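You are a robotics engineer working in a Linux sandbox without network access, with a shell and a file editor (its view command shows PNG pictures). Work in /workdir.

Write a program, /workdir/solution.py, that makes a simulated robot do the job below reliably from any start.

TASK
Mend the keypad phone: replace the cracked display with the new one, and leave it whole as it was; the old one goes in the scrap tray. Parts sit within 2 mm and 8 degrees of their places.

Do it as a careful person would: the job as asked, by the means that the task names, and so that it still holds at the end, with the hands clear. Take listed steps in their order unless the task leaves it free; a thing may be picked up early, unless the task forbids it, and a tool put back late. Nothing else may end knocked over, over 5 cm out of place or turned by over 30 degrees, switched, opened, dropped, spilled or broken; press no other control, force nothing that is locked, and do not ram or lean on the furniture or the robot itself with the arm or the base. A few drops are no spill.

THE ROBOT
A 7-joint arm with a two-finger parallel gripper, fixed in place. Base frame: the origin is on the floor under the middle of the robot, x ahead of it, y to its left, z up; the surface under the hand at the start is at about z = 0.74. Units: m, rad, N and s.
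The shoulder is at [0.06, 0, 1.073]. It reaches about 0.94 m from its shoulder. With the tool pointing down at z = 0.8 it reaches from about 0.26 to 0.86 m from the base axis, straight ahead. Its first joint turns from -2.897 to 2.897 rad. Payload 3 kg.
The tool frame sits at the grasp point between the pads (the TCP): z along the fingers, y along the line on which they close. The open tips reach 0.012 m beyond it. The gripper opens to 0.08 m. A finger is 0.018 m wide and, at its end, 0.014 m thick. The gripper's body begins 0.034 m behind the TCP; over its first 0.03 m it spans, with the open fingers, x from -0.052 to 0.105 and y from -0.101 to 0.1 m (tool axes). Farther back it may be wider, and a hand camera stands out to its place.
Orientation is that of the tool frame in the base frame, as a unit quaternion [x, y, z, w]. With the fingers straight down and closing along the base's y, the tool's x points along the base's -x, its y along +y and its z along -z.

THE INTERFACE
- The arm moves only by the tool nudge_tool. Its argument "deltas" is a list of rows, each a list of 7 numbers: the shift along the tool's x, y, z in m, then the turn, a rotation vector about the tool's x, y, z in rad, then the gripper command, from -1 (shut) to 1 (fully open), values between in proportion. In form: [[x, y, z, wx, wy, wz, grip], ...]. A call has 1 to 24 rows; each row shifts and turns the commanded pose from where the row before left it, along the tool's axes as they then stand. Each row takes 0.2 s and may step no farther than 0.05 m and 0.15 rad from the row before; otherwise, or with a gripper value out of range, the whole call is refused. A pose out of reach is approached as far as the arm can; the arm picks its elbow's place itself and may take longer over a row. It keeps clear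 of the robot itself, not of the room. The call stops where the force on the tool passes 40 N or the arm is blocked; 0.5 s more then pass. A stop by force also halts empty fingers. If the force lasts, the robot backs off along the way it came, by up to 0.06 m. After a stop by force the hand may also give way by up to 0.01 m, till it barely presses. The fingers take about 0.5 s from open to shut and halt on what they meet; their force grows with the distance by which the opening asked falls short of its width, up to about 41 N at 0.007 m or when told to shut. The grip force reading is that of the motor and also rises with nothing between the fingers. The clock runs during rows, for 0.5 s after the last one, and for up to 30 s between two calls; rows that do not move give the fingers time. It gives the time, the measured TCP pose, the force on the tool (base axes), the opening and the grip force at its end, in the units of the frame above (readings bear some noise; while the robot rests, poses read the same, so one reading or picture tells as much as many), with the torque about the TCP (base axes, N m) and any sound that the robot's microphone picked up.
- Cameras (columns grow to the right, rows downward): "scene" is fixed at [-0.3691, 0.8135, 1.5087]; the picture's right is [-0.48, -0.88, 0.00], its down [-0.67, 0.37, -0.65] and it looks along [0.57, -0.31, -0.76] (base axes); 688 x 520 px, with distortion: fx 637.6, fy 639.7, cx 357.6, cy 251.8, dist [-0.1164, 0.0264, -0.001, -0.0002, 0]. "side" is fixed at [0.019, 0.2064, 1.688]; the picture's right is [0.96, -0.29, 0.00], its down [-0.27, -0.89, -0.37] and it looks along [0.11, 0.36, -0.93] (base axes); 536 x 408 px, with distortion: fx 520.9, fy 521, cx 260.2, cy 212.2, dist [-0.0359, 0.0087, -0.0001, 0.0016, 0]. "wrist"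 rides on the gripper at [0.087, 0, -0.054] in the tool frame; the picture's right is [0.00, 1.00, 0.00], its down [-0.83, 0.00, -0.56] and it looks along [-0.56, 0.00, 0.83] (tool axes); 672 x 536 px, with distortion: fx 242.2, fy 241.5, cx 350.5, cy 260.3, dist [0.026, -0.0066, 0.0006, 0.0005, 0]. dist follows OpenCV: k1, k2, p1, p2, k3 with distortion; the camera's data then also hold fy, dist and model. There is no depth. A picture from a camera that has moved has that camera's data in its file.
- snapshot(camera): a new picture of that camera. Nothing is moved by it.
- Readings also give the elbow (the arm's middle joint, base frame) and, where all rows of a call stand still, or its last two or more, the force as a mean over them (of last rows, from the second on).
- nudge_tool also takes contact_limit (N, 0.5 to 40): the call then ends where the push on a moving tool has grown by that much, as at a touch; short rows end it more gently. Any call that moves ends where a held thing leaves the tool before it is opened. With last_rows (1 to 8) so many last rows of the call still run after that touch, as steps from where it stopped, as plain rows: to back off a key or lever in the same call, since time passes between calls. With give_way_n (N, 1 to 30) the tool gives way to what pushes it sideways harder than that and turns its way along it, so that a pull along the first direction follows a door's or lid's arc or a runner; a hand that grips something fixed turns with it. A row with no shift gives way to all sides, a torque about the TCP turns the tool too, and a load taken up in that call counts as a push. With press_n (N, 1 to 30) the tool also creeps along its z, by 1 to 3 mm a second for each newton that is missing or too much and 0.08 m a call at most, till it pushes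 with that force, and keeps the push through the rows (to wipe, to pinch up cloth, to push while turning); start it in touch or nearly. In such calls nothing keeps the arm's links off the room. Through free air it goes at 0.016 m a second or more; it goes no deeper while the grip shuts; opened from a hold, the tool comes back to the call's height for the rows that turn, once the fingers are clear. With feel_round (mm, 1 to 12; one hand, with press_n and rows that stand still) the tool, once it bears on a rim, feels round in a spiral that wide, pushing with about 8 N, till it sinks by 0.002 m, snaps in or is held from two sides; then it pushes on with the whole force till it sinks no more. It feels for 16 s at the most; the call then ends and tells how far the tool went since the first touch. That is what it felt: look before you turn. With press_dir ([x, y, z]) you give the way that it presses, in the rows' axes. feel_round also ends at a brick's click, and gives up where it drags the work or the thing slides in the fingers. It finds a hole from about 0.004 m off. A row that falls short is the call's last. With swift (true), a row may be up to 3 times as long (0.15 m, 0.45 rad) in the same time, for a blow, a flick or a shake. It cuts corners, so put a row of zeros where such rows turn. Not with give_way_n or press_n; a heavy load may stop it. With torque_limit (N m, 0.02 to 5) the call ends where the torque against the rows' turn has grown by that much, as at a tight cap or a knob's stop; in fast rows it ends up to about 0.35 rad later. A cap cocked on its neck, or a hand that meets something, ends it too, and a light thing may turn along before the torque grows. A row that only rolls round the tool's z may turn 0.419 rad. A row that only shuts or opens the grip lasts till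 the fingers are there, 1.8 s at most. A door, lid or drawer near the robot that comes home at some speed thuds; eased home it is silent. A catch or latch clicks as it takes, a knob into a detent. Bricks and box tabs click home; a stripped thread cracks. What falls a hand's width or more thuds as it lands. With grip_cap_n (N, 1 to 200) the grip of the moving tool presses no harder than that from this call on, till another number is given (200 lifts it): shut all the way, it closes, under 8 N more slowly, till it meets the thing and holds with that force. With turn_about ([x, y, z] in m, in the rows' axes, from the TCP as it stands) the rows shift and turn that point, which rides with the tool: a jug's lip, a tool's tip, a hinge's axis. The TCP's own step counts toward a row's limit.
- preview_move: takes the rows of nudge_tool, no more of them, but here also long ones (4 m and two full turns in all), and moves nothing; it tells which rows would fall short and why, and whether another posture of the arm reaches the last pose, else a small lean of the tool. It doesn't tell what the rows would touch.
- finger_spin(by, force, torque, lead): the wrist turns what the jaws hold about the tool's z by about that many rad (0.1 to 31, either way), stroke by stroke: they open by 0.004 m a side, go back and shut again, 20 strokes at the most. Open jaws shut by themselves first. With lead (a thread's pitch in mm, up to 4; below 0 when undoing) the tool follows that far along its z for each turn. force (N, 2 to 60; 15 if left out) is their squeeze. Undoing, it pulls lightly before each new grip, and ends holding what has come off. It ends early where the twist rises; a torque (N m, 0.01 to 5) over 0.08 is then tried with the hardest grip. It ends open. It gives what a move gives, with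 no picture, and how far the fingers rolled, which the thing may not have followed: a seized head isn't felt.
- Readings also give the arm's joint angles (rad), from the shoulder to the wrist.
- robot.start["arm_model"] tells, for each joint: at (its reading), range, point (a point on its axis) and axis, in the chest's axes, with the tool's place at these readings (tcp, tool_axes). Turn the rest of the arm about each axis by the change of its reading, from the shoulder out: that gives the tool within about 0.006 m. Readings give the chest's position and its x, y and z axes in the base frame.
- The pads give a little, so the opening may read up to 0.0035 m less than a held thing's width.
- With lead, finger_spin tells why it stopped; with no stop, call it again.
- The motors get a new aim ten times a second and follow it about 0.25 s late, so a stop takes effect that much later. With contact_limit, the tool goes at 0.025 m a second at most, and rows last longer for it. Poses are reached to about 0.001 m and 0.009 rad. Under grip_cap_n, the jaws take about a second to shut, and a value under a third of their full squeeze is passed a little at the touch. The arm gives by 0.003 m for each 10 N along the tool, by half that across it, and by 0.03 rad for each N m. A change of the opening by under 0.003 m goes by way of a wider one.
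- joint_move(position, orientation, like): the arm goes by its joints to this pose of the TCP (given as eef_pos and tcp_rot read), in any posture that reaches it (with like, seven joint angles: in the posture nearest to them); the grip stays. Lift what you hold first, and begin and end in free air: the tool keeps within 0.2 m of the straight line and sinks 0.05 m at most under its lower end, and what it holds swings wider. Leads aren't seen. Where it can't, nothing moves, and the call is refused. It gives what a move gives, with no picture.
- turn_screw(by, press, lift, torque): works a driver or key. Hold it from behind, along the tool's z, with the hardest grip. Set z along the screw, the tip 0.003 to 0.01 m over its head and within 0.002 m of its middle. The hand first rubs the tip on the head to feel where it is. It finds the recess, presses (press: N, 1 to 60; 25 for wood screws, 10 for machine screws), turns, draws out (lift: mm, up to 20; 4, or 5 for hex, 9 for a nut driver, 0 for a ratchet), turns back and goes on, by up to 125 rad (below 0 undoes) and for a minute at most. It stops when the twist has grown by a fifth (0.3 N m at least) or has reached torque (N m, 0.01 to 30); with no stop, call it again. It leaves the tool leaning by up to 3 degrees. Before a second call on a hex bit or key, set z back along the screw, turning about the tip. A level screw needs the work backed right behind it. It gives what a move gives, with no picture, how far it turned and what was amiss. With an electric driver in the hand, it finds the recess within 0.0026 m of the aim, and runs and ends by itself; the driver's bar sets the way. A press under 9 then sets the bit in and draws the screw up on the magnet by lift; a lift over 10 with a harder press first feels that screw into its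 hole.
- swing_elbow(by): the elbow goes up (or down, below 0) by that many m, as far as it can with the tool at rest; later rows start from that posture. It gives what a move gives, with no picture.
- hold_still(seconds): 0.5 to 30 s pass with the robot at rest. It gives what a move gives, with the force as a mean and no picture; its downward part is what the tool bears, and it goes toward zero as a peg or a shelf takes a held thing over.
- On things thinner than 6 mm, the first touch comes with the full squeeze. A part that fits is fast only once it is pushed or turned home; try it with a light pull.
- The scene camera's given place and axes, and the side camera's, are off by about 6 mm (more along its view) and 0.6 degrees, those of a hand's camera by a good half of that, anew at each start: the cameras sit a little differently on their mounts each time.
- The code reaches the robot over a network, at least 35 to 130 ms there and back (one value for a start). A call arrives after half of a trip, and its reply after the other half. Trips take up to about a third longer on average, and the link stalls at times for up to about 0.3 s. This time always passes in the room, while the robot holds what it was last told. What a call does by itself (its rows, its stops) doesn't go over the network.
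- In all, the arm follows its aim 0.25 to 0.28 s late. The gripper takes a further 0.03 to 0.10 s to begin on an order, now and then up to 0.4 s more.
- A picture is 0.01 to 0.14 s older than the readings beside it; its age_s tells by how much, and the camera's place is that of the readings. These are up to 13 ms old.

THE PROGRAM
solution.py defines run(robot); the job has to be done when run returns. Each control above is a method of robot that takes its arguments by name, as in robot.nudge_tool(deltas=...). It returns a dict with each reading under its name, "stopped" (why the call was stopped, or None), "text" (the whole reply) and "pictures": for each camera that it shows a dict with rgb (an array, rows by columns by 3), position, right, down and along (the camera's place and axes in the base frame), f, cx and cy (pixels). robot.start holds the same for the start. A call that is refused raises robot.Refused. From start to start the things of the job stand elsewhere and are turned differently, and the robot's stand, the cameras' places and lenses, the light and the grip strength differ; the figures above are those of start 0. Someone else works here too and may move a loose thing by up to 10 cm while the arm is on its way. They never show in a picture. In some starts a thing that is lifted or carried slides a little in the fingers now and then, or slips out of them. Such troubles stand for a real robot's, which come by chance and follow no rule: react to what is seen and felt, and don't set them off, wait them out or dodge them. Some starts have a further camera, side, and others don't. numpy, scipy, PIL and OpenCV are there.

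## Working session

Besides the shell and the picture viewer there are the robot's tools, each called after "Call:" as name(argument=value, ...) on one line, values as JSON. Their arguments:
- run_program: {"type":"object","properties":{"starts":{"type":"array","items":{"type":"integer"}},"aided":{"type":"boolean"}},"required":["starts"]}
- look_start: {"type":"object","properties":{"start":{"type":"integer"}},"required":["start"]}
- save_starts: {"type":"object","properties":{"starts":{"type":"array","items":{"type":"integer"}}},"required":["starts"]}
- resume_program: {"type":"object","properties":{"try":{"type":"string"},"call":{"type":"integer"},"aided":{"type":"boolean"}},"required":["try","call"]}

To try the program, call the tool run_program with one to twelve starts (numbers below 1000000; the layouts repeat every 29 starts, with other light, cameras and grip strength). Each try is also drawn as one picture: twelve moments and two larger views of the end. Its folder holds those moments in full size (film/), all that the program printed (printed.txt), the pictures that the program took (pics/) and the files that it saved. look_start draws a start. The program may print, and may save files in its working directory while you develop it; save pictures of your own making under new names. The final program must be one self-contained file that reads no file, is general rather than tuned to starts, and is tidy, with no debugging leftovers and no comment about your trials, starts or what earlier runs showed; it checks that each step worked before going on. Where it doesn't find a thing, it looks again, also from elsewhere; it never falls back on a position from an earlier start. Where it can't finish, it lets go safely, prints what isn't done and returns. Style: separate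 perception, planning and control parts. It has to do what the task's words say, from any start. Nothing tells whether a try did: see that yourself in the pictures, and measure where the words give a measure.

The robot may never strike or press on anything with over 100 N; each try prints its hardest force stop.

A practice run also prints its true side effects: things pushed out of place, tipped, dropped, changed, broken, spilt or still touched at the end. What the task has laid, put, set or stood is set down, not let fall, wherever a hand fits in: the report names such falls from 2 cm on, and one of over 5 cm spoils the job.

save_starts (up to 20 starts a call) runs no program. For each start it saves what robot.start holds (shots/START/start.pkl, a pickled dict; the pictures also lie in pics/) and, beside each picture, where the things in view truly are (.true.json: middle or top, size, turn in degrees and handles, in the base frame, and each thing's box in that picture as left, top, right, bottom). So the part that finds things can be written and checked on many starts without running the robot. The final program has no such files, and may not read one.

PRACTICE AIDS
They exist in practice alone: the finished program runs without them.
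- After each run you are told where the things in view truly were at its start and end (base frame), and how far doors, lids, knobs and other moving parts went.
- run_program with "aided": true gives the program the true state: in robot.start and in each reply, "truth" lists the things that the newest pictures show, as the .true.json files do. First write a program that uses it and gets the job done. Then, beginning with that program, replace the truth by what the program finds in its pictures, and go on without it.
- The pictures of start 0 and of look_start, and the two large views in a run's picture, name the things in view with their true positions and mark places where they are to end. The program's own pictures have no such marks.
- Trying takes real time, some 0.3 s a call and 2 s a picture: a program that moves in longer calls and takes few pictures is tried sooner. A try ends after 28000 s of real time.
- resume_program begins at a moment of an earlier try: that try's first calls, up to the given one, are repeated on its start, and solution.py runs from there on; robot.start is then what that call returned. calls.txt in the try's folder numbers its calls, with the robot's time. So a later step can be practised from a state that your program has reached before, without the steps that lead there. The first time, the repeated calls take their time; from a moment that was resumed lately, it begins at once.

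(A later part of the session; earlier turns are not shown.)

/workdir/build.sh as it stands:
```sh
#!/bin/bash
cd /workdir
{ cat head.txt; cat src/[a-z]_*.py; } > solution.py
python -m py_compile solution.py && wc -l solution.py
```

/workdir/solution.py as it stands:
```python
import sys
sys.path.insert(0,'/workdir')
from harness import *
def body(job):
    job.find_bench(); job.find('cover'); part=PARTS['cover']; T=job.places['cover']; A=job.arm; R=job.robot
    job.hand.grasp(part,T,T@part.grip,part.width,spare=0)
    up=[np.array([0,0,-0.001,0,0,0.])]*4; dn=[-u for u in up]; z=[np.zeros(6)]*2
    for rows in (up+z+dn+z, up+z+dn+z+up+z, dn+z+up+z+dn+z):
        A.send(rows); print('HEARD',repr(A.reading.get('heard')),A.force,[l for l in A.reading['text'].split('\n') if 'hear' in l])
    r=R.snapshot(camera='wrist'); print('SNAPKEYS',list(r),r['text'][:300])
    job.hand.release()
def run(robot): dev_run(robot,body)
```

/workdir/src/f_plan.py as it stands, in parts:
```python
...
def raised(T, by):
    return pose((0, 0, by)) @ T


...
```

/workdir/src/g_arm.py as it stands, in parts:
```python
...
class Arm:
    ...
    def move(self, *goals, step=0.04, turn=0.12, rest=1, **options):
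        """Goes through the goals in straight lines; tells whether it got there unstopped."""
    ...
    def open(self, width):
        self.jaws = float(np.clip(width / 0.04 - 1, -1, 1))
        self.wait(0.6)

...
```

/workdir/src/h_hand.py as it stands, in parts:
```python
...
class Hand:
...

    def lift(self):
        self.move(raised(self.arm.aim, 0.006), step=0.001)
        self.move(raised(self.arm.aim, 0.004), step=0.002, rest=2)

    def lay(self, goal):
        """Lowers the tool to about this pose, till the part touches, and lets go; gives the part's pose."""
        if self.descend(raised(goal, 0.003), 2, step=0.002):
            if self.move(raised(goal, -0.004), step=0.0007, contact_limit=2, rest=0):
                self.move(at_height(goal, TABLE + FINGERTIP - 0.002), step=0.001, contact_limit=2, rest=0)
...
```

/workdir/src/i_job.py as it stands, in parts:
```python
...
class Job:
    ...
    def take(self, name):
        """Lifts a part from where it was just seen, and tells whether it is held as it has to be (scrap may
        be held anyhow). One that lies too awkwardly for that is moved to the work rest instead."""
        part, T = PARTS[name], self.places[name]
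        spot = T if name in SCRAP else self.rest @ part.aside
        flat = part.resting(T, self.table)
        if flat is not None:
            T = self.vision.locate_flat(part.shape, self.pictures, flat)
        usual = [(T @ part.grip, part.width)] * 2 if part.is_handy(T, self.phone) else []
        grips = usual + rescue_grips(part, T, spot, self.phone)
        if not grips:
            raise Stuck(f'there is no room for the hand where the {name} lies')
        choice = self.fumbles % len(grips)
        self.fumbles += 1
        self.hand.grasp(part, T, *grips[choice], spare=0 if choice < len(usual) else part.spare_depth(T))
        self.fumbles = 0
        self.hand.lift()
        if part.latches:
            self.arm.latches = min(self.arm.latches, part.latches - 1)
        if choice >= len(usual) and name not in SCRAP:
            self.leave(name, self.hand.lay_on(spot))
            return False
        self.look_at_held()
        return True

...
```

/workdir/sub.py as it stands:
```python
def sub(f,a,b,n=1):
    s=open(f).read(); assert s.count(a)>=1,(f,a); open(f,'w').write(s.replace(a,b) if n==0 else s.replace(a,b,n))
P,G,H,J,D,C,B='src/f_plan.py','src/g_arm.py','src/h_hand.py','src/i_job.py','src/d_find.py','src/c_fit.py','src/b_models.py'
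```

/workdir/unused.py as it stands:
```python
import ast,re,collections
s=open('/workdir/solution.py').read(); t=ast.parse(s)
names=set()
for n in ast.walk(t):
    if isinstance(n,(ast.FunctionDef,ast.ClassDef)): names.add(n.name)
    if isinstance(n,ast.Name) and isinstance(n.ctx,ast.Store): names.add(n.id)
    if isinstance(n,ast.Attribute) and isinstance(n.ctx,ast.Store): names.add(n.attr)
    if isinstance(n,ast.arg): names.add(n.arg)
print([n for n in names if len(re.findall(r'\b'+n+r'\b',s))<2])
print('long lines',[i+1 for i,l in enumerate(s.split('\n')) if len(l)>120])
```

```bash
cd /workdir; python - <<'E'
from sub import *
sub(H,'''    def lift(self):
        self.move(raised(self.arm.aim, 0.006), step=0.001)
        self.move(raised(self.arm.aim, 0.004), step=0.002, rest=2)
''','''    def lift(self):
        """Raises the part off its seat; if it is one that latches, this undoes its own latch and no other."""
        latches = self.arm.latches
        self.move(raised(self.arm.aim, 0.006), step=0.001)
        self.move(raised(self.arm.aim, 0.004), step=0.002, rest=2)
        if self.part.latches:
            self.arm.latches = min(latches, self.part.latches - 1)
''')
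sub(J,'''        self.hand.lift()
        if part.latches:
            self.arm.latches = min(self.arm.latches, part.latches - 1)
''','''        self.hand.lift()
''')
E
./build.sh; python unused.py; grep -n "open(\|import \|truth\|pickle\|print(" solution.py | grep -v "arm.open\|def open"; grep -n "#" solution.py | cut -c1-130; cp solution.py old/solution_ctx9b.py; md5sum solution.py
```

```text
1582 solution.py
['run']
long lines []
7:import re
8:from contextlib import suppress
10:import cv2
11:import numpy as np
12:from scipy.ndimage import gaussian_filter1d
13:from scipy.spatial.transform import Rotation
1506:                print(f'The {name}: {mishap}; trying again.')
1524:                print(f'Scrapping: {trouble}.')
1554:                print(f'Opening the phone again: {trouble}.')
1579:        print('The phone is mended.' if job.scrapped else 'Not done: scrap the old display.')
1581:        print(f'Giving up: {trouble}. Not done: {", ".join(job.undone())}.')
19:# ------------------------------------------------------------------ geometry
85:# -------------------------------------------------- perception: shape models
86:# Sizes are in mm. The phone's parts are all drawn in the phone's frame (origin
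87:# on the middle of the board, y towards the display), so a part that sits in
88:# its place has the phone's pose.
148:# Level faces: x from and to, y from and to, z.
152:# ------------------------------------------------ perception: pictures, fits
399:# ------------------------------------------------- perception: finding things
612:# ------------------------------------------------------------------ planning
622:# The leaflet that leans behind the phone and the wall at the bench's end: a point and a normal, in the phone's frame.
906:# ------------------------------------------------------------ control: the arm
1023:# ----------------------------------------------------------- control: the hand
1086:    # With empty fingers
1141:    # With a part
1207:# -------------------------------------------------------------------- the job
1226:    # Looking
1383:    # Steps
d75169488bdec5f8a61b21852b5e9940  solution.py
```

Call:
run_program(starts=[1024,1025,1026,1027,1028,1041,1043,1044,1045,1046,1048,1050], aided=false)

```text
start 1024: the program ran to its end; ended at 527 s after 305 calls; force stops 0; side effects: none; picture: runs/049_start1024/film.png
truly, at the start (base frame, m): new display middle [0.643, 0.42, 0.755], turned 14.0 degrees; keypad middle [0.52, 0.522, 0.774], turned 0.0 degrees; menu rocker middle [0.52, 0.538, 0.777], turned 0.0 degrees; display frame middle [0.52, 0.575, 0.773], turned 0.0 degrees; front cover middle [0.52, 0.55, 0.774], turned 0.0 degrees; cracked display middle [0.52, 0.571, 0.772], turned 0.0 degrees; scrap top [0.675, 0.605, 0.744], turned 0.0 degrees
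truly, at the end (base frame, m): new display middle [0.52, 0.571, 0.772], turned 0.0 degrees; keypad middle [0.52, 0.522, 0.774], turned 0.0 degrees; menu rocker middle [0.52, 0.538, 0.777], turned 0.0 degrees; display frame middle [0.52, 0.575, 0.773], turned 0.0 degrees; front cover middle [0.52, 0.55, 0.774], turned 0.0 degrees; cracked display middle [0.667, 0.596, 0.746], turned 134.0 degrees; scrap top [0.674, 0.605, 0.744], turned 0.0 degrees; work rest middle [0.365, 0.535, 0.75], turned 0.0 degrees; display rest middle [0.643, 0.42, 0.746], turned 11.0 degrees; scrap tray middle [0.674, 0.605, 0.751], turned 0.0 degrees; keypad phone leaflet middle [0.523, 0.784, 0.873], turned 1.0 degrees; thumb nut middle [0.207, 0.479, 0.752], turned 180.0 degrees; thumb nut middle [0.207, 0.532, 0.752], turned 180.0 degrees; thumb nut middle [0.207, 0.584, 0.752], turned 180.0 degrees; thumb nut middle [0.207, 0.637, 0.752], turned 180.0 degrees; nylon washer middle [0.162, 0.497, 0.755], turned 0.0 degrees
The phone is mended.

start 1025: the program ran to its end; ended at 525 s after 312 calls; force stops 0; side effects: none; picture: runs/049_start1025/film.png
truly, at the start (base frame, m): new display middle [0.289, 0.592, 0.755], turned 15.0 degrees; keypad middle [0.12, 0.672, 0.774], turned 0.0 degrees; menu rocker middle [0.12, 0.688, 0.777], turned 0.0 degrees; display frame middle [0.12, 0.725, 0.773], turned 0.0 degrees; front cover middle [0.12, 0.7, 0.774], turned 0.0 degrees; cracked display middle [0.12, 0.721, 0.772], turned 0.0 degrees; scrap top [0.275, 0.755, 0.744], turned 0.0 degrees; display rest middle [0.289, 0.592, 0.746], turned 12.0 degrees
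truly, at the end (base frame, m): new display middle [0.12, 0.721, 0.772], turned 0.0 degrees; keypad middle [0.12, 0.672, 0.774], turned 0.0 degrees; menu rocker middle [0.12, 0.688, 0.777], turned 0.0 degrees; display frame middle [0.12, 0.725, 0.773], turned 0.0 degrees; front cover middle [0.12, 0.7, 0.774], turned 0.0 degrees; cracked display middle [0.276, 0.754, 0.746], turned 0.0 degrees; scrap top [0.275, 0.755, 0.744], turned 0.0 degrees; work rest middle [-0.035, 0.685, 0.75], turned 0.0 degrees; display rest middle [0.289, 0.592, 0.746], turned 12.0 degrees; scrap tray middle [0.275, 0.755, 0.751], turned 0.0 degrees; keypad phone leaflet middle [0.119, 0.928, 0.873], turned 0.0 degrees; thumb nut middle [-0.193, 0.629, 0.752], turned 180.0 degrees; thumb nut middle [-0.193, 0.682, 0.752], turned 180.0 degrees; thumb nut middle [-0.193, 0.734, 0.752], turned 180.0 degrees; thumb nut middle [-0.193, 0.787, 0.752], turned 180.0 degrees; nylon washer middle [-0.238, 0.647, 0.755], turned 0.0 degrees
The phone is mended.

start 1026: the program ran to its end; ended at 598 s after 347 calls; force stops 0; side effects: none; picture: runs/049_start1026/film.png
truly, at the start (base frame, m): new display middle [0.634, 0.434, 0.755], turned 33.0 degrees; keypad middle [0.52, 0.522, 0.774], turned 0.0 degrees; menu rocker middle [0.52, 0.538, 0.777], turned 0.0 degrees; display frame middle [0.52, 0.575, 0.773], turned 0.0 degrees; front cover middle [0.52, 0.55, 0.774], turned 0.0 degrees; cracked display middle [0.52, 0.571, 0.772], turned 0.0 degrees; scrap top [0.643, 0.593, 0.744], turned -54.0 degrees
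truly, at the end (base frame, m): new display middle [0.52, 0.571, 0.772], turned 0.0 degrees; keypad middle [0.52, 0.523, 0.774], turned 0.0 degrees; menu rocker middle [0.52, 0.539, 0.777], turned -1.0 degrees; display frame middle [0.52, 0.575, 0.773], turned 0.0 degrees; front cover middle [0.52, 0.55, 0.774], turned 0.0 degrees; cracked display middle [0.629, 0.58, 0.746], turned 135.0 degrees; scrap top [0.643, 0.593, 0.744], turned -54.0 degrees; work rest middle [0.365, 0.535, 0.75], turned 0.0 degrees; display rest middle [0.634, 0.434, 0.746], turned 30.0 degrees; scrap tray middle [0.643, 0.593, 0.751], turned -54.0 degrees; thumb nut middle [0.207, 0.479, 0.752], turned 180.0 degrees; thumb nut middle [0.207, 0.532, 0.752], turned 180.0 degrees; keypad phone leaflet middle [0.559, 0.789, 0.873], turned 0.0 degrees; thumb nut middle [0.207, 0.584, 0.752], turned 180.0 degrees; thumb nut middle [0.207, 0.637, 0.752], turned 180.0 degrees; nylon washer middle [0.162, 0.497, 0.755], turned 0.0 degrees
The phone is mended.

start 1027: the program ran to its end; ended at 531 s after 308 calls; force stops 0; side effects: none; picture: runs/049_start1027/film.png
truly, at the start (base frame, m): new display middle [0.632, 0.434, 0.755], turned -14.0 degrees; keypad middle [0.47, 0.522, 0.774], turned 0.0 degrees; menu rocker middle [0.47, 0.538, 0.777], turned 0.0 degrees; display frame middle [0.47, 0.574, 0.773], turned 0.0 degrees; front cover middle [0.47, 0.55, 0.774], turned 0.0 degrees; cracked display middle [0.47, 0.571, 0.772], turned 0.0 degrees; scrap top [0.613, 0.59, 0.744], turned 106.0 degrees; work rest middle [0.315, 0.535, 0.75], turned 0.0 degrees; display rest middle [0.632, 0.434, 0.746], turned -17.0 degrees; thumb nut middle [0.157,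 0.479, 0.752], turned 180.0 degrees; nylon washer middle [0.112, 0.431, 0.755], turned 0.0 degrees; thumb nut middle [0.157, 0.532, 0.752], turned 180.0 degrees; nylon washer middle [0.112, 0.497, 0.755], turned 0.0 degrees; scrap tray middle [0.613, 0.59, 0.751], turned 106.0 degrees
truly, at the end (base frame, m): new display middle [0.47, 0.571, 0.772], turned 0.0 degrees; keypad middle [0.471, 0.522, 0.774], turned 0.0 degrees; menu rocker middle [0.471, 0.537, 0.777], turned 0.0 degrees; display frame middle [0.47, 0.574, 0.773], turned 0.0 degrees; front cover middle [0.47, 0.55, 0.774], turned 0.0 degrees; cracked display middle [0.602, 0.578, 0.746], turned 136.0 degrees; scrap top [0.613, 0.59, 0.744], turned 106.0 degrees; work rest middle [0.315, 0.535, 0.75], turned 0.0 degrees; display rest middle [0.632, 0.434, 0.746], turned -17.0 degrees; scrap tray middle [0.613, 0.59, 0.751], turned 106.0 degrees; thumb nut middle [0.157, 0.479, 0.752], turned 180.0 degrees; thumb nut middle [0.157, 0.532, 0.752], turned 180.0 degrees; keypad phone leaflet middle [0.465, 0.792, 0.873], turned 1.0 degrees; thumb nut middle [0.157, 0.584, 0.752], turned 180.0 degrees; thumb nut middle [0.157, 0.637, 0.752], turned 180.0 degrees; nylon washer middle [0.112, 0.497, 0.755], turned 0.0 degrees
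The phone is mended.

start 1028: the program ran to its end; ended at 514 s after 301 calls; force stops 0; side effects: none; picture: runs/049_start1028/film.png
truly, at the start (base frame, m): new display middle [0.632, 0.38, 0.755], turned -29.0 degrees; keypad middle [0.52, 0.472, 0.774], turned 0.0 degrees; menu rocker middle [0.52, 0.488, 0.777], turned 0.0 degrees; display frame middle [0.52, 0.524, 0.773], turned 0.0 degrees; front cover middle [0.52, 0.5, 0.774], turned 0.0 degrees; cracked display middle [0.52, 0.521, 0.772], turned 0.0 degrees; scrap top [0.675, 0.555, 0.744], turned 0.0 degrees; corner block middle [0.099, 0.379, 0.753], turned 0.0 degrees; corner block middle [0.102, 0.445, 0.753], turned 90.0 degrees; nylon washer middle [0.162, 0.381, 0.755], turned 0.0 degrees; nylon washer middle [0.162, 0.447, 0.755], turned 0.0 degrees; thumb nut middle [0.207, 0.429, 0.752], turned 180.0 degrees; corner block middle [0.102, 0.514, 0.753], turned 180.0 degrees; nylon washer middle [0.162, 0.513, 0.755], turned 0.0 degrees; fittings board middle [0.15, 0.48, 0.746], turned 0.0 degrees; thumb nut middle [0.207, 0.482, 0.752], turned 180.0 degrees
truly, at the end (base frame, m): new display middle [0.52, 0.52, 0.772], turned 0.0 degrees; keypad middle [0.52, 0.472, 0.774], turned 0.0 degrees; menu rocker middle [0.52, 0.487, 0.777], turned 0.0 degrees; display frame middle [0.52, 0.524, 0.773], turned 0.0 degrees; front cover middle [0.52, 0.5, 0.774], turned 0.0 degrees; cracked display middle [0.667, 0.547, 0.746], turned 132.0 degrees; scrap top [0.675, 0.555, 0.744], turned 0.0 degrees; work rest middle [0.365, 0.485, 0.75], turned 0.0 degrees; display rest middle [0.632, 0.38, 0.746], turned -32.0 degrees; scrap tray middle [0.675, 0.555,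 0.751], turned 0.0 degrees; thumb nut middle [0.207, 0.429, 0.752], turned 180.0 degrees; thumb nut middle [0.207, 0.482, 0.752], turned 180.0 degrees; keypad phone leaflet middle [0.517, 0.747, 0.873], turned -1.0 degrees; thumb nut middle [0.207, 0.534, 0.752], turned 180.0 degrees; thumb nut middle [0.207, 0.587, 0.752], turned 180.0 degrees; nylon washer middle [0.162, 0.447, 0.755], turned 0.0 degrees
The phone is mended.

start 1041: the program ran to its end; ended at 512 s after 311 calls; force stops 0; side effects: none; picture: runs/049_start1041/film.png
truly, at the start (base frame, m): new display middle [0.548, 0.341, 0.755], turned -23.0 degrees; keypad middle [0.42, 0.422, 0.774], turned 0.0 degrees; menu rocker middle [0.42, 0.438, 0.777], turned 0.0 degrees; display frame middle [0.42, 0.475, 0.773], turned 0.0 degrees; front cover middle [0.42, 0.45, 0.774], turned 0.0 degrees; cracked display middle [0.42, 0.471, 0.772], turned 0.0 degrees; scrap top [0.562, 0.493, 0.744], turned 161.0 degrees; display rest middle [0.548, 0.341, 0.746], turned -26.0 degrees
truly, at the end (base frame, m): new display middle [0.42, 0.471, 0.772], turned 0.0 degrees; keypad middle [0.42, 0.422, 0.774], turned 0.0 degrees; menu rocker middle [0.42, 0.438, 0.777], turned 0.0 degrees; display frame middle [0.42, 0.475, 0.773], turned 0.0 degrees; front cover middle [0.42, 0.45, 0.774], turned 0.0 degrees; cracked display middle [0.563, 0.494, 0.746], turned 0.0 degrees; scrap top [0.562, 0.493, 0.744], turned 161.0 degrees; work rest middle [0.265, 0.435, 0.75], turned 0.0 degrees; display rest middle [0.548, 0.341, 0.746], turned -26.0 degrees; scrap tray middle [0.562, 0.493, 0.751], turned 161.0 degrees; thumb nut middle [0.107, 0.379, 0.752], turned 180.0 degrees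; thumb nut middle [0.107, 0.432, 0.752], turned 180.0 degrees; keypad phone leaflet middle [0.416, 0.691, 0.873], turned 0.0 degrees; thumb nut middle [0.107, 0.484, 0.752], turned 180.0 degrees; thumb nut middle [0.107, 0.537, 0.752], turned 180.0 degrees; nylon washer middle [0.062, 0.397, 0.755], turned 0.0 degrees
The phone is mended.

start 1043: the program ran to its end; ended at 471 s after 287 calls; force stops 0; side effects: none; picture: runs/049_start1043/film.png
truly, at the start (base frame, m): new display middle [0.614, 0.251, 0.755], turned -41.0 degrees; keypad middle [0.56, 0.391, 0.774], turned -45.0 degrees; menu rocker middle [0.571, 0.402, 0.777], turned -45.0 degrees; display frame middle [0.597, 0.428, 0.773], turned -45.0 degrees; front cover middle [0.58, 0.41, 0.774], turned -45.0 degrees; cracked display middle [0.595, 0.425, 0.772], turned -45.0 degrees; scrap top [0.728, 0.339, 0.744], turned -45.0 degrees; display rest middle [0.614, 0.251, 0.746], turned -44.0 degrees
truly, at the end (base frame, m): new display middle [0.595, 0.425, 0.772], turned -45.0 degrees; keypad middle [0.56, 0.39, 0.774], turned -45.0 degrees; menu rocker middle [0.571, 0.401, 0.777], turned -45.0 degrees; display frame middle [0.597, 0.428, 0.773], turned -45.0 degrees; front cover middle [0.58, 0.41, 0.774], turned -45.0 degrees; cracked display middle [0.73, 0.339, 0.746], turned -45.0 degrees; scrap top [0.728, 0.339, 0.744], turned -45.0 degrees; work rest middle [0.46, 0.509, 0.75], turned -45.0 degrees; display rest middle [0.614, 0.251, 0.746], turned -44.0 degrees; scrap tray middle [0.728, 0.339, 0.751], turned -45.0 degrees; thumb nut middle [0.308, 0.581, 0.752], turned 135.0 degrees; keypad phone leaflet middle [0.713, 0.619, 0.873], turned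 -44.0 degrees; thumb nut middle [0.345, 0.618, 0.752], turned 135.0 degrees; thumb nut middle [0.383, 0.656, 0.752], turned 135.0 degrees; thumb nut middle [0.42, 0.693, 0.752], turned 135.0 degrees; nylon washer middle [0.289, 0.626, 0.755], turned -45.0 degrees
The phone is mended.

start 1044: the program ran to its end; ended at 488 s after 293 calls; force stops 0; side effects: none; picture: runs/049_start1044/film.png
truly, at the start (base frame, m): new display middle [0.197, 0.468, 0.755], turned 8.0 degrees; keypad middle [0.12, 0.572, 0.774], turned 0.0 degrees; menu rocker middle [0.12, 0.588, 0.777], turned 0.0 degrees; display frame middle [0.12, 0.625, 0.773], turned 0.0 degrees; front cover middle [0.12, 0.6, 0.774], turned 0.0 degrees; cracked display middle [0.12, 0.621, 0.772], turned 0.0 degrees; scrap top [0.237, 0.643, 0.744], turned -46.0 degrees; display rest middle [0.197, 0.468, 0.746], turned 5.0 degrees; scrap tray middle [0.237, 0.643, 0.751], turned -46.0 degrees
truly, at the end (base frame, m): new display middle [0.12, 0.621, 0.772], turned 0.0 degrees; keypad middle [0.121, 0.572, 0.774], turned 0.0 degrees; menu rocker middle [0.121, 0.588, 0.777], turned 0.0 degrees; display frame middle [0.12, 0.625, 0.773], turned 0.0 degrees; front cover middle [0.12, 0.6, 0.774], turned 0.0 degrees; cracked display middle [0.238, 0.643, 0.746], turned 0.0 degrees; scrap top [0.237, 0.643, 0.744], turned -46.0 degrees; work rest middle [-0.035, 0.585, 0.75], turned 0.0 degrees; display rest middle [0.197, 0.468, 0.746], turned 5.0 degrees; scrap tray middle [0.237, 0.643, 0.751], turned -46.0 degrees; thumb nut middle [-0.193, 0.529, 0.752], turned 180.0 degrees; thumb nut middle [-0.193, 0.582, 0.752], turned 180.0 degrees; keypad phone leaflet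 middle [0.117, 0.846, 0.873], turned -1.0 degrees; thumb nut middle [-0.193, 0.634, 0.752], turned 180.0 degrees; thumb nut middle [-0.193, 0.687, 0.752], turned 180.0 degrees; nylon washer middle [-0.238, 0.547, 0.755], turned 0.0 degrees
The phone is mended.

start 1045: the program ran to its end; ended at 539 s after 322 calls; force stops 0; side effects: none; picture: runs/049_start1045/film.png
truly, at the start (base frame, m): new display middle [0.32, -0.545, 0.755], turned -98.0 degrees; keypad middle [0.422, -0.42, 0.774], turned -90.0 degrees; menu rocker middle [0.438, -0.42, 0.777], turned -90.0 degrees; display frame middle [0.475, -0.42, 0.773], turned -90.0 degrees; front cover middle [0.45, -0.42, 0.774], turned -90.0 degrees; cracked display middle [0.471, -0.42, 0.772], turned -90.0 degrees; scrap top [0.505, -0.575, 0.744], turned -90.0 degrees; display rest middle [0.32, -0.545, 0.746], turned -101.0 degrees; work rest middle [0.435, -0.265, 0.75], turned -90.0 degrees
truly, at the end (base frame, m): new display middle [0.471, -0.42, 0.772], turned -90.0 degrees; keypad middle [0.422, -0.42, 0.774], turned -90.0 degrees; menu rocker middle [0.438, -0.42, 0.777], turned -90.0 degrees; display frame middle [0.475, -0.42, 0.773], turned -90.0 degrees; front cover middle [0.45, -0.42, 0.774], turned -90.0 degrees; cracked display middle [0.504, -0.575, 0.746], turned -90.0 degrees; scrap top [0.505, -0.575, 0.744], turned -90.0 degrees; work rest middle [0.435, -0.265, 0.75], turned -90.0 degrees; display rest middle [0.32, -0.545, 0.746], turned -101.0 degrees; scrap tray middle [0.505, -0.575, 0.751], turned -90.0 degrees; thumb nut middle [0.379, -0.107, 0.752], turned 90.0 degrees; thumb nut middle [0.432, -0.107, 0.752], turned 90.0 degrees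; thumb nut middle [0.484, -0.107, 0.752], turned 90.0 degrees; keypad phone leaflet middle [0.7, -0.433, 0.873], turned -90.0 degrees; thumb nut middle [0.537, -0.107, 0.752], turned 90.0 degrees; nylon washer middle [0.397, -0.062, 0.755], turned -90.0 degrees
The phone is mended.

start 1046: the program ran to its end; ended at 482 s after 284 calls; force stops 0; side effects: none; picture: runs/049_start1046/film.png
truly, at the start (base frame, m): new display middle [0.457, 0.488, 0.755], turned -6.0 degrees; keypad middle [0.27, 0.522, 0.774], turned 0.0 degrees; menu rocker middle [0.27, 0.538, 0.777], turned 0.0 degrees; display frame middle [0.27, 0.575, 0.773], turned 0.0 degrees; front cover middle [0.27, 0.55, 0.774], turned 0.0 degrees; cracked display middle [0.27, 0.571, 0.772], turned 0.0 degrees; scrap top [0.425, 0.605, 0.744], turned 0.0 degrees; display rest middle [0.457, 0.488, 0.746], turned -9.0 degrees; scrap tray middle [0.425, 0.605, 0.751], turned 0.0 degrees; work rest middle [0.115, 0.535, 0.75], turned 0.0 degrees
truly, at the end (base frame, m): new display middle [0.27, 0.571, 0.772], turned 0.0 degrees; keypad middle [0.27, 0.522, 0.774], turned 0.0 degrees; menu rocker middle [0.271, 0.538, 0.777], turned 0.0 degrees; display frame middle [0.27, 0.575, 0.773], turned 0.0 degrees; front cover middle [0.27, 0.55, 0.774], turned 0.0 degrees; cracked display middle [0.425, 0.605, 0.746], turned 0.0 degrees; scrap top [0.425, 0.605, 0.744], turned 0.0 degrees; work rest middle [0.115, 0.535, 0.75], turned 0.0 degrees; display rest middle [0.457, 0.488, 0.746], turned -9.0 degrees; scrap tray middle [0.425, 0.605, 0.751], turned 0.0 degrees; thumb nut middle [-0.043, 0.479, 0.752], turned 180.0 degrees; thumb nut middle [-0.043, 0.532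, 0.752], turned 180.0 degrees; keypad phone leaflet middle [0.306, 0.792, 0.873], turned 2.0 degrees; thumb nut middle [-0.043, 0.584, 0.752], turned 180.0 degrees; thumb nut middle [-0.043, 0.637, 0.752], turned 180.0 degrees; nylon washer middle [-0.088, 0.497, 0.755], turned 0.0 degrees
The phone is mended.

start 1048: the program ran to its end; ended at 505 s after 315 calls; force stops 0; side effects: none; picture: runs/049_start1048/film.png
truly, at the start (base frame, m): new display middle [0.69, 0.336, 0.755], turned 24.0 degrees; keypad middle [0.57, 0.422, 0.774], turned 0.0 degrees; menu rocker middle [0.57, 0.438, 0.777], turned 0.0 degrees; display frame middle [0.57, 0.475, 0.773], turned 0.0 degrees; front cover middle [0.57, 0.45, 0.774], turned 0.0 degrees; cracked display middle [0.57, 0.471, 0.772], turned 0.0 degrees; scrap top [0.694, 0.488, 0.744], turned 114.0 degrees; display rest middle [0.69, 0.336, 0.746], turned 21.0 degrees
truly, at the end (base frame, m): new display middle [0.57, 0.471, 0.772], turned 0.0 degrees; keypad middle [0.57, 0.422, 0.774], turned 0.0 degrees; menu rocker middle [0.57, 0.438, 0.777], turned 0.0 degrees; display frame middle [0.57, 0.475, 0.773], turned 0.0 degrees; front cover middle [0.57, 0.45, 0.774], turned 0.0 degrees; cracked display middle [0.684, 0.48, 0.746], turned -90.0 degrees; scrap top [0.694, 0.488, 0.744], turned 114.0 degrees; work rest middle [0.415, 0.435, 0.75], turned 0.0 degrees; display rest middle [0.69, 0.336, 0.746], turned 21.0 degrees; scrap tray middle [0.694, 0.488, 0.751], turned 114.0 degrees; thumb nut middle [0.257, 0.379, 0.752], turned 180.0 degrees; keypad phone leaflet middle [0.538, 0.689, 0.873], turned -3.0 degrees; thumb nut middle [0.257, 0.432, 0.752], turned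 180.0 degrees; thumb nut middle [0.257, 0.484, 0.752], turned 180.0 degrees; thumb nut middle [0.257, 0.537, 0.752], turned 180.0 degrees; nylon washer middle [0.212, 0.397, 0.755], turned 0.0 degrees
The phone is mended.

start 1050: the program ran to its end; ended at 523 s after 307 calls; force stops 0; side effects: none; picture: runs/049_start1050/film.png
truly, at the start (base frame, m): new display middle [0.666, 0.347, 0.755], turned 26.0 degrees; keypad middle [0.57, 0.422, 0.774], turned 0.0 degrees; menu rocker middle [0.57, 0.438, 0.777], turned 0.0 degrees; display frame middle [0.57, 0.475, 0.773], turned 0.0 degrees; front cover middle [0.57, 0.45, 0.774], turned 0.0 degrees; cracked display middle [0.57, 0.471, 0.772], turned 0.0 degrees; scrap top [0.725, 0.505, 0.744], turned 0.0 degrees; nylon washer middle [0.212, 0.331, 0.755], turned 0.0 degrees
truly, at the end (base frame, m): new display middle [0.57, 0.471, 0.772], turned 0.0 degrees; keypad middle [0.57, 0.422, 0.774], turned 0.0 degrees; menu rocker middle [0.571, 0.437, 0.777], turned 0.0 degrees; display frame middle [0.57, 0.475, 0.773], turned 0.0 degrees; front cover middle [0.57, 0.45, 0.774], turned 0.0 degrees; cracked display middle [0.717, 0.499, 0.746], turned 127.0 degrees; scrap top [0.725, 0.504, 0.744], turned 0.0 degrees; work rest middle [0.415, 0.435, 0.75], turned 0.0 degrees; display rest middle [0.666, 0.347, 0.746], turned 23.0 degrees; scrap tray middle [0.725, 0.504, 0.751], turned 0.0 degrees; thumb nut middle [0.257, 0.379, 0.752], turned 180.0 degrees; thumb nut middle [0.257, 0.432, 0.752], turned 180.0 degrees; keypad phone leaflet middle [0.556, 0.693, 0.873], turned -1.0 degrees; thumb nut middle [0.257, 0.484, 0.752], turned 180.0 degrees; thumb nut middle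 [0.257, 0.537, 0.752], turned 180.0 degrees; nylon washer middle [0.212, 0.397, 0.755], turned 0.0 degrees
The phone is mended.
```

```bash
cd /workdir; python - <<'E'
import cv2,numpy as np,glob
rows=[]
for d in sorted(glob.glob('runs/049_*')):
    P=sorted(glob.glob(d+'/pics/*_wrist.png'))
    def red(p):
        im=cv2.imread(p)[130:420,250:450].astype(int); return np.mean((im[...,2]>1.8*im[...,1])&(im[...,2]>70))
    k=len(P)-1
    while red(P[k])>0.03: k-=1
    pair=[]
    for p in (P[k],P[-1]):
        im=cv2.imread(p)[130:410,220:480].copy(); cv2.putText(im,d[-4:]+' '+p.split('/')[-1][:3],(4,16),0,0.55,(0,255,255),2); pair.append(im)
    rows.append(np.hstack(pair))
    S=[int(l.split()[0]) for l in open(d+'/calls.txt') if 'snapshot' in l]
    if d.endswith('1026'): print(S)
cv2.imwrite('v/m.png',np.vstack([np.hstack(rows[i:i+3]) for i in range(0,12,3)]))
E
md5sum solution.py runs/049_start1050/solution.py
```

```text
[3, 5, 7, 9, 11, 13, 15, 17, 19, 21, 23, 33, 35, 60, 67, 69, 71, 73, 86, 93, 95, 97, 99, 111, 118, 120, 122, 124, 126, 136, 139, 146, 149, 151, 154, 156, 167, 170, 181, 183, 185, 187, 199, 202, 213, 215, 217, 219, 221, 223, 235, 238, 249, 251, 253, 255, 257, 259, 269, 272, 284, 297, 299, 314, 316, 327, 329, 331, 333, 343, 345]
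d75169488bdec5f8a61b21852b5e9940  solution.py
d75169488bdec5f8a61b21852b5e9940  runs/049_start1050/solution.py
```

View /workdir/v/m.png

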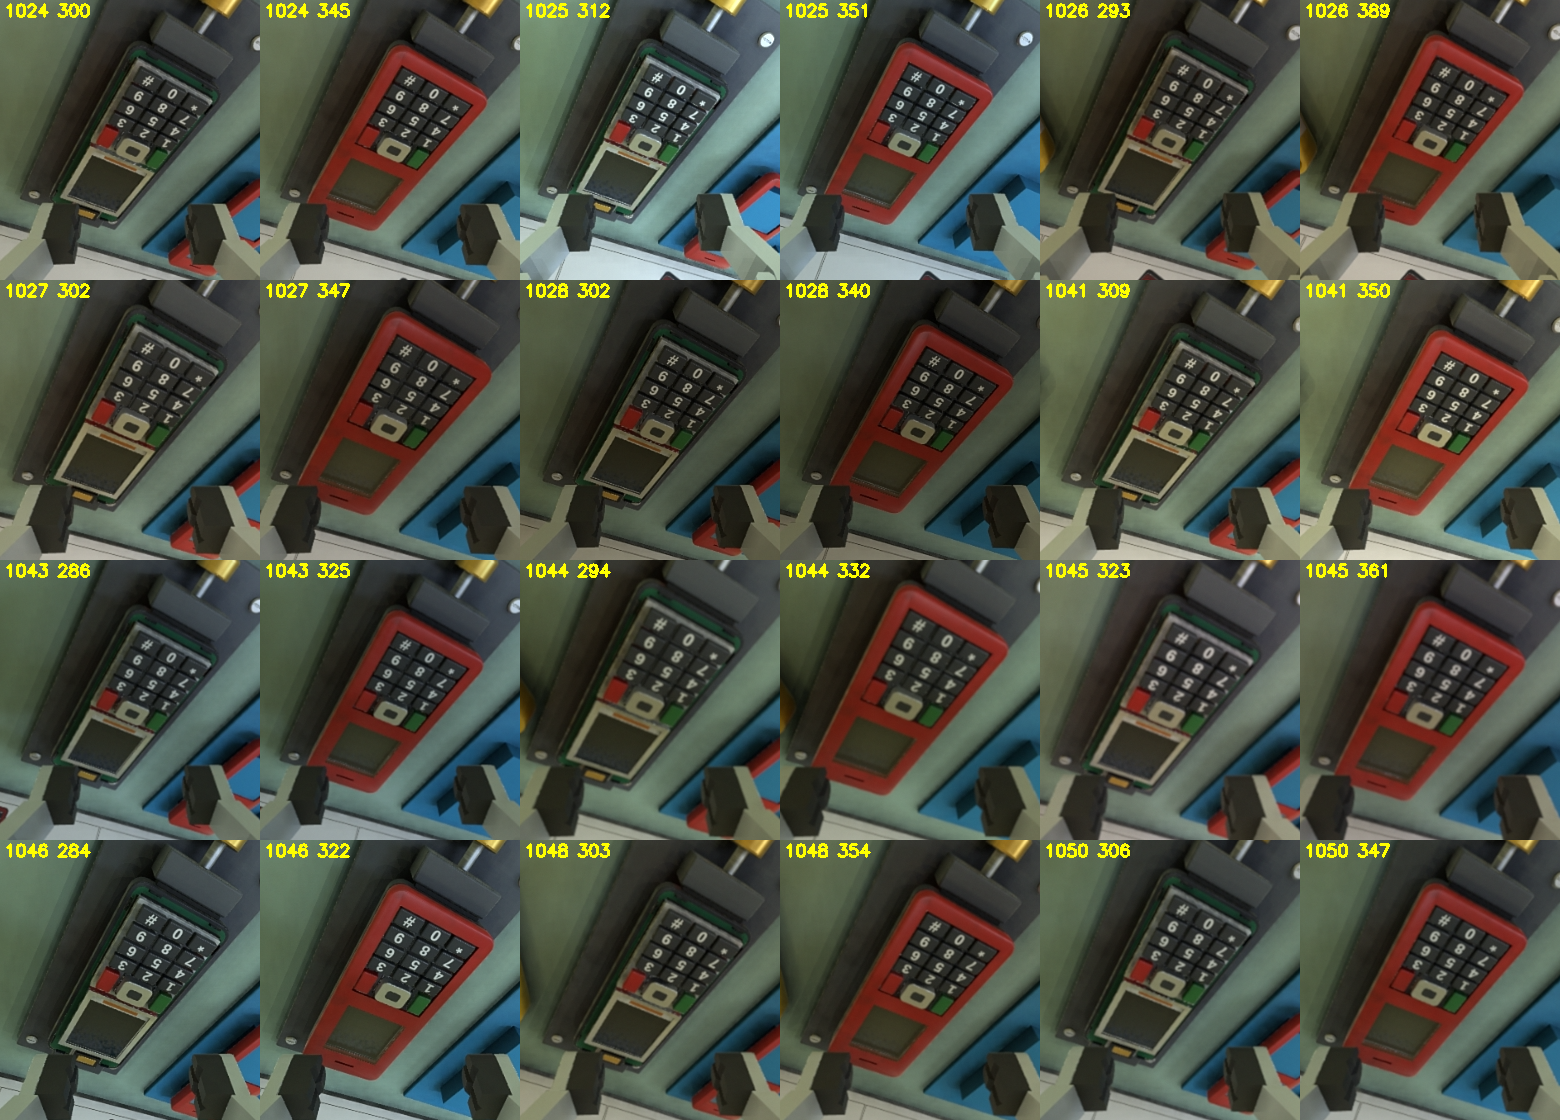

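```bash
cd /workdir; python - <<'E'
import cv2,numpy as np,glob
P=sorted(glob.glob('runs/049_start1026/pics/*_wrist.png'))[-12:]
ims=[]
for p in P:
    im=cv2.resize(cv2.imread(p)[130:430,230:470],None,fx=1.5,fy=1.5,interpolation=cv2.INTER_CUBIC); im=np.clip(im*1.3,0,255).astype(np.uint8)
    cv2.putText(im,p.split('/')[-1][:3],(4,20),0,0.7,(0,255,255),2); ims.append(im)
cv2.imwrite('v/m.png',np.vstack([np.hstack(ims[i:i+4]) for i in range(0,12,4)]))
E
```

```text
(no output)
```

View /workdir/v/m.png

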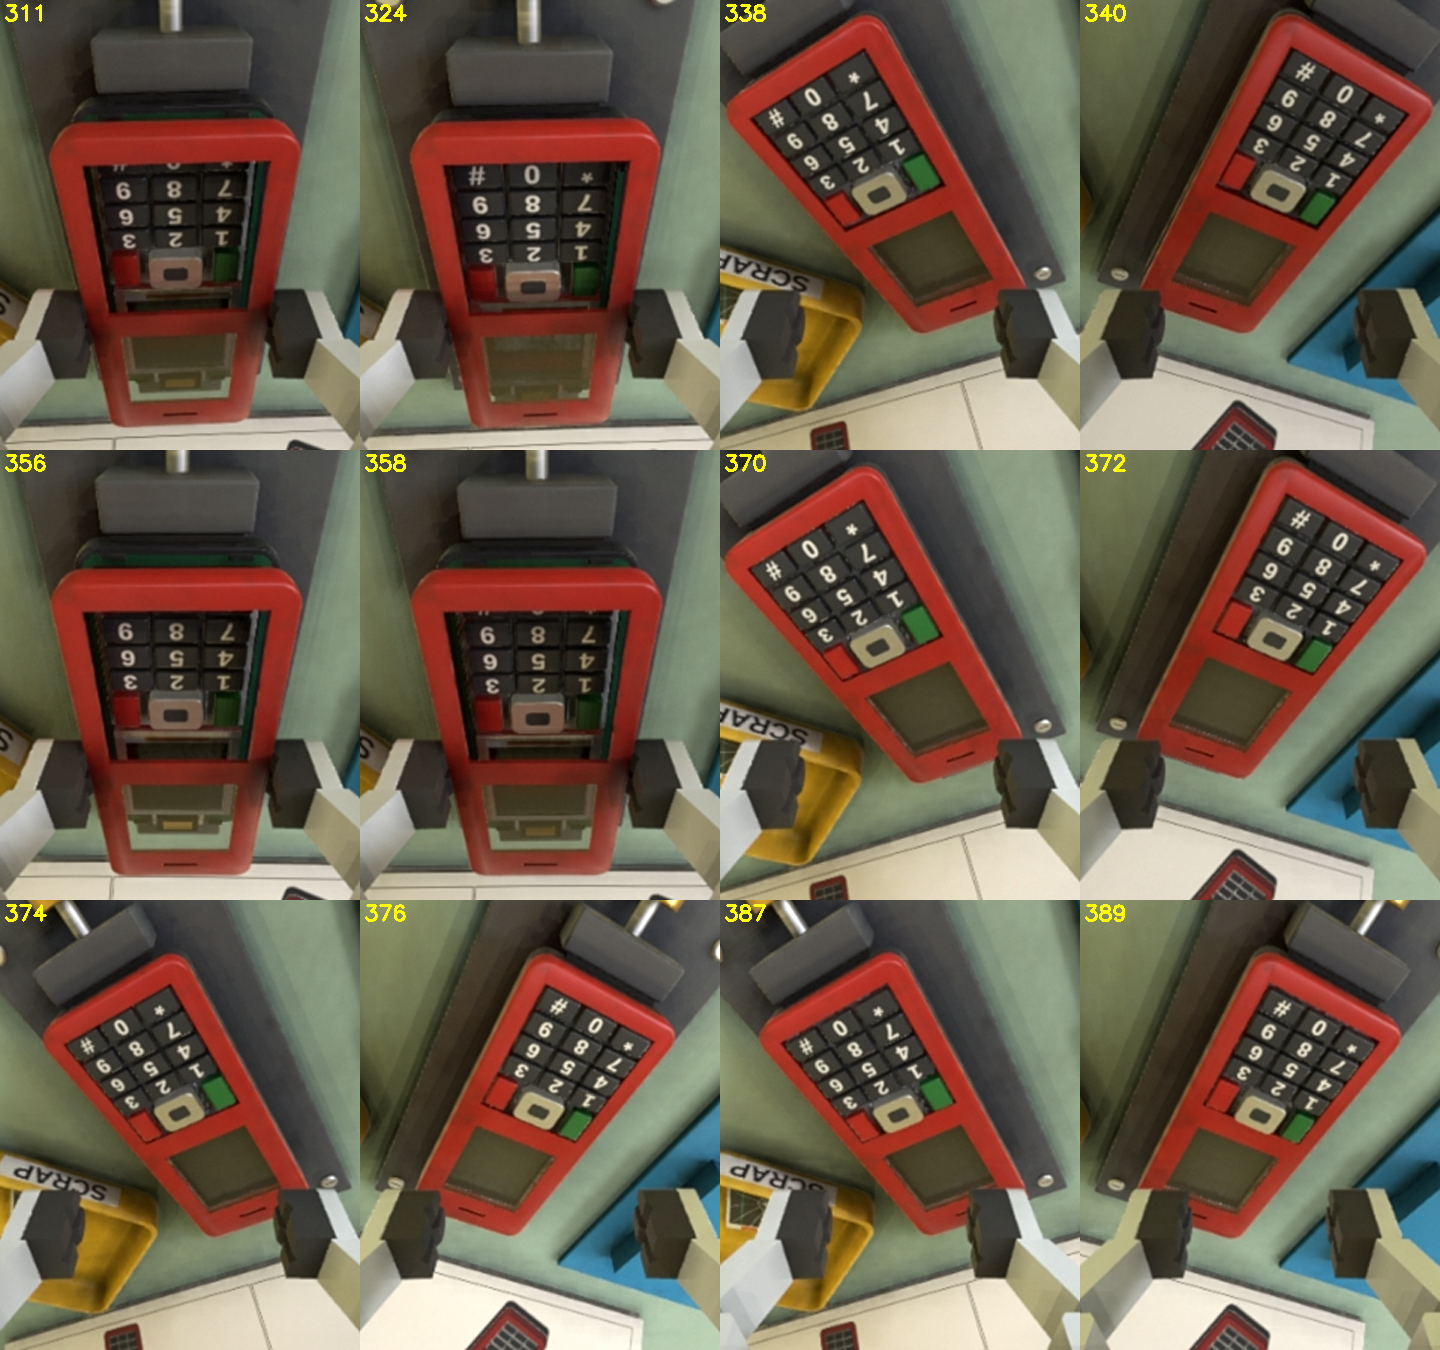

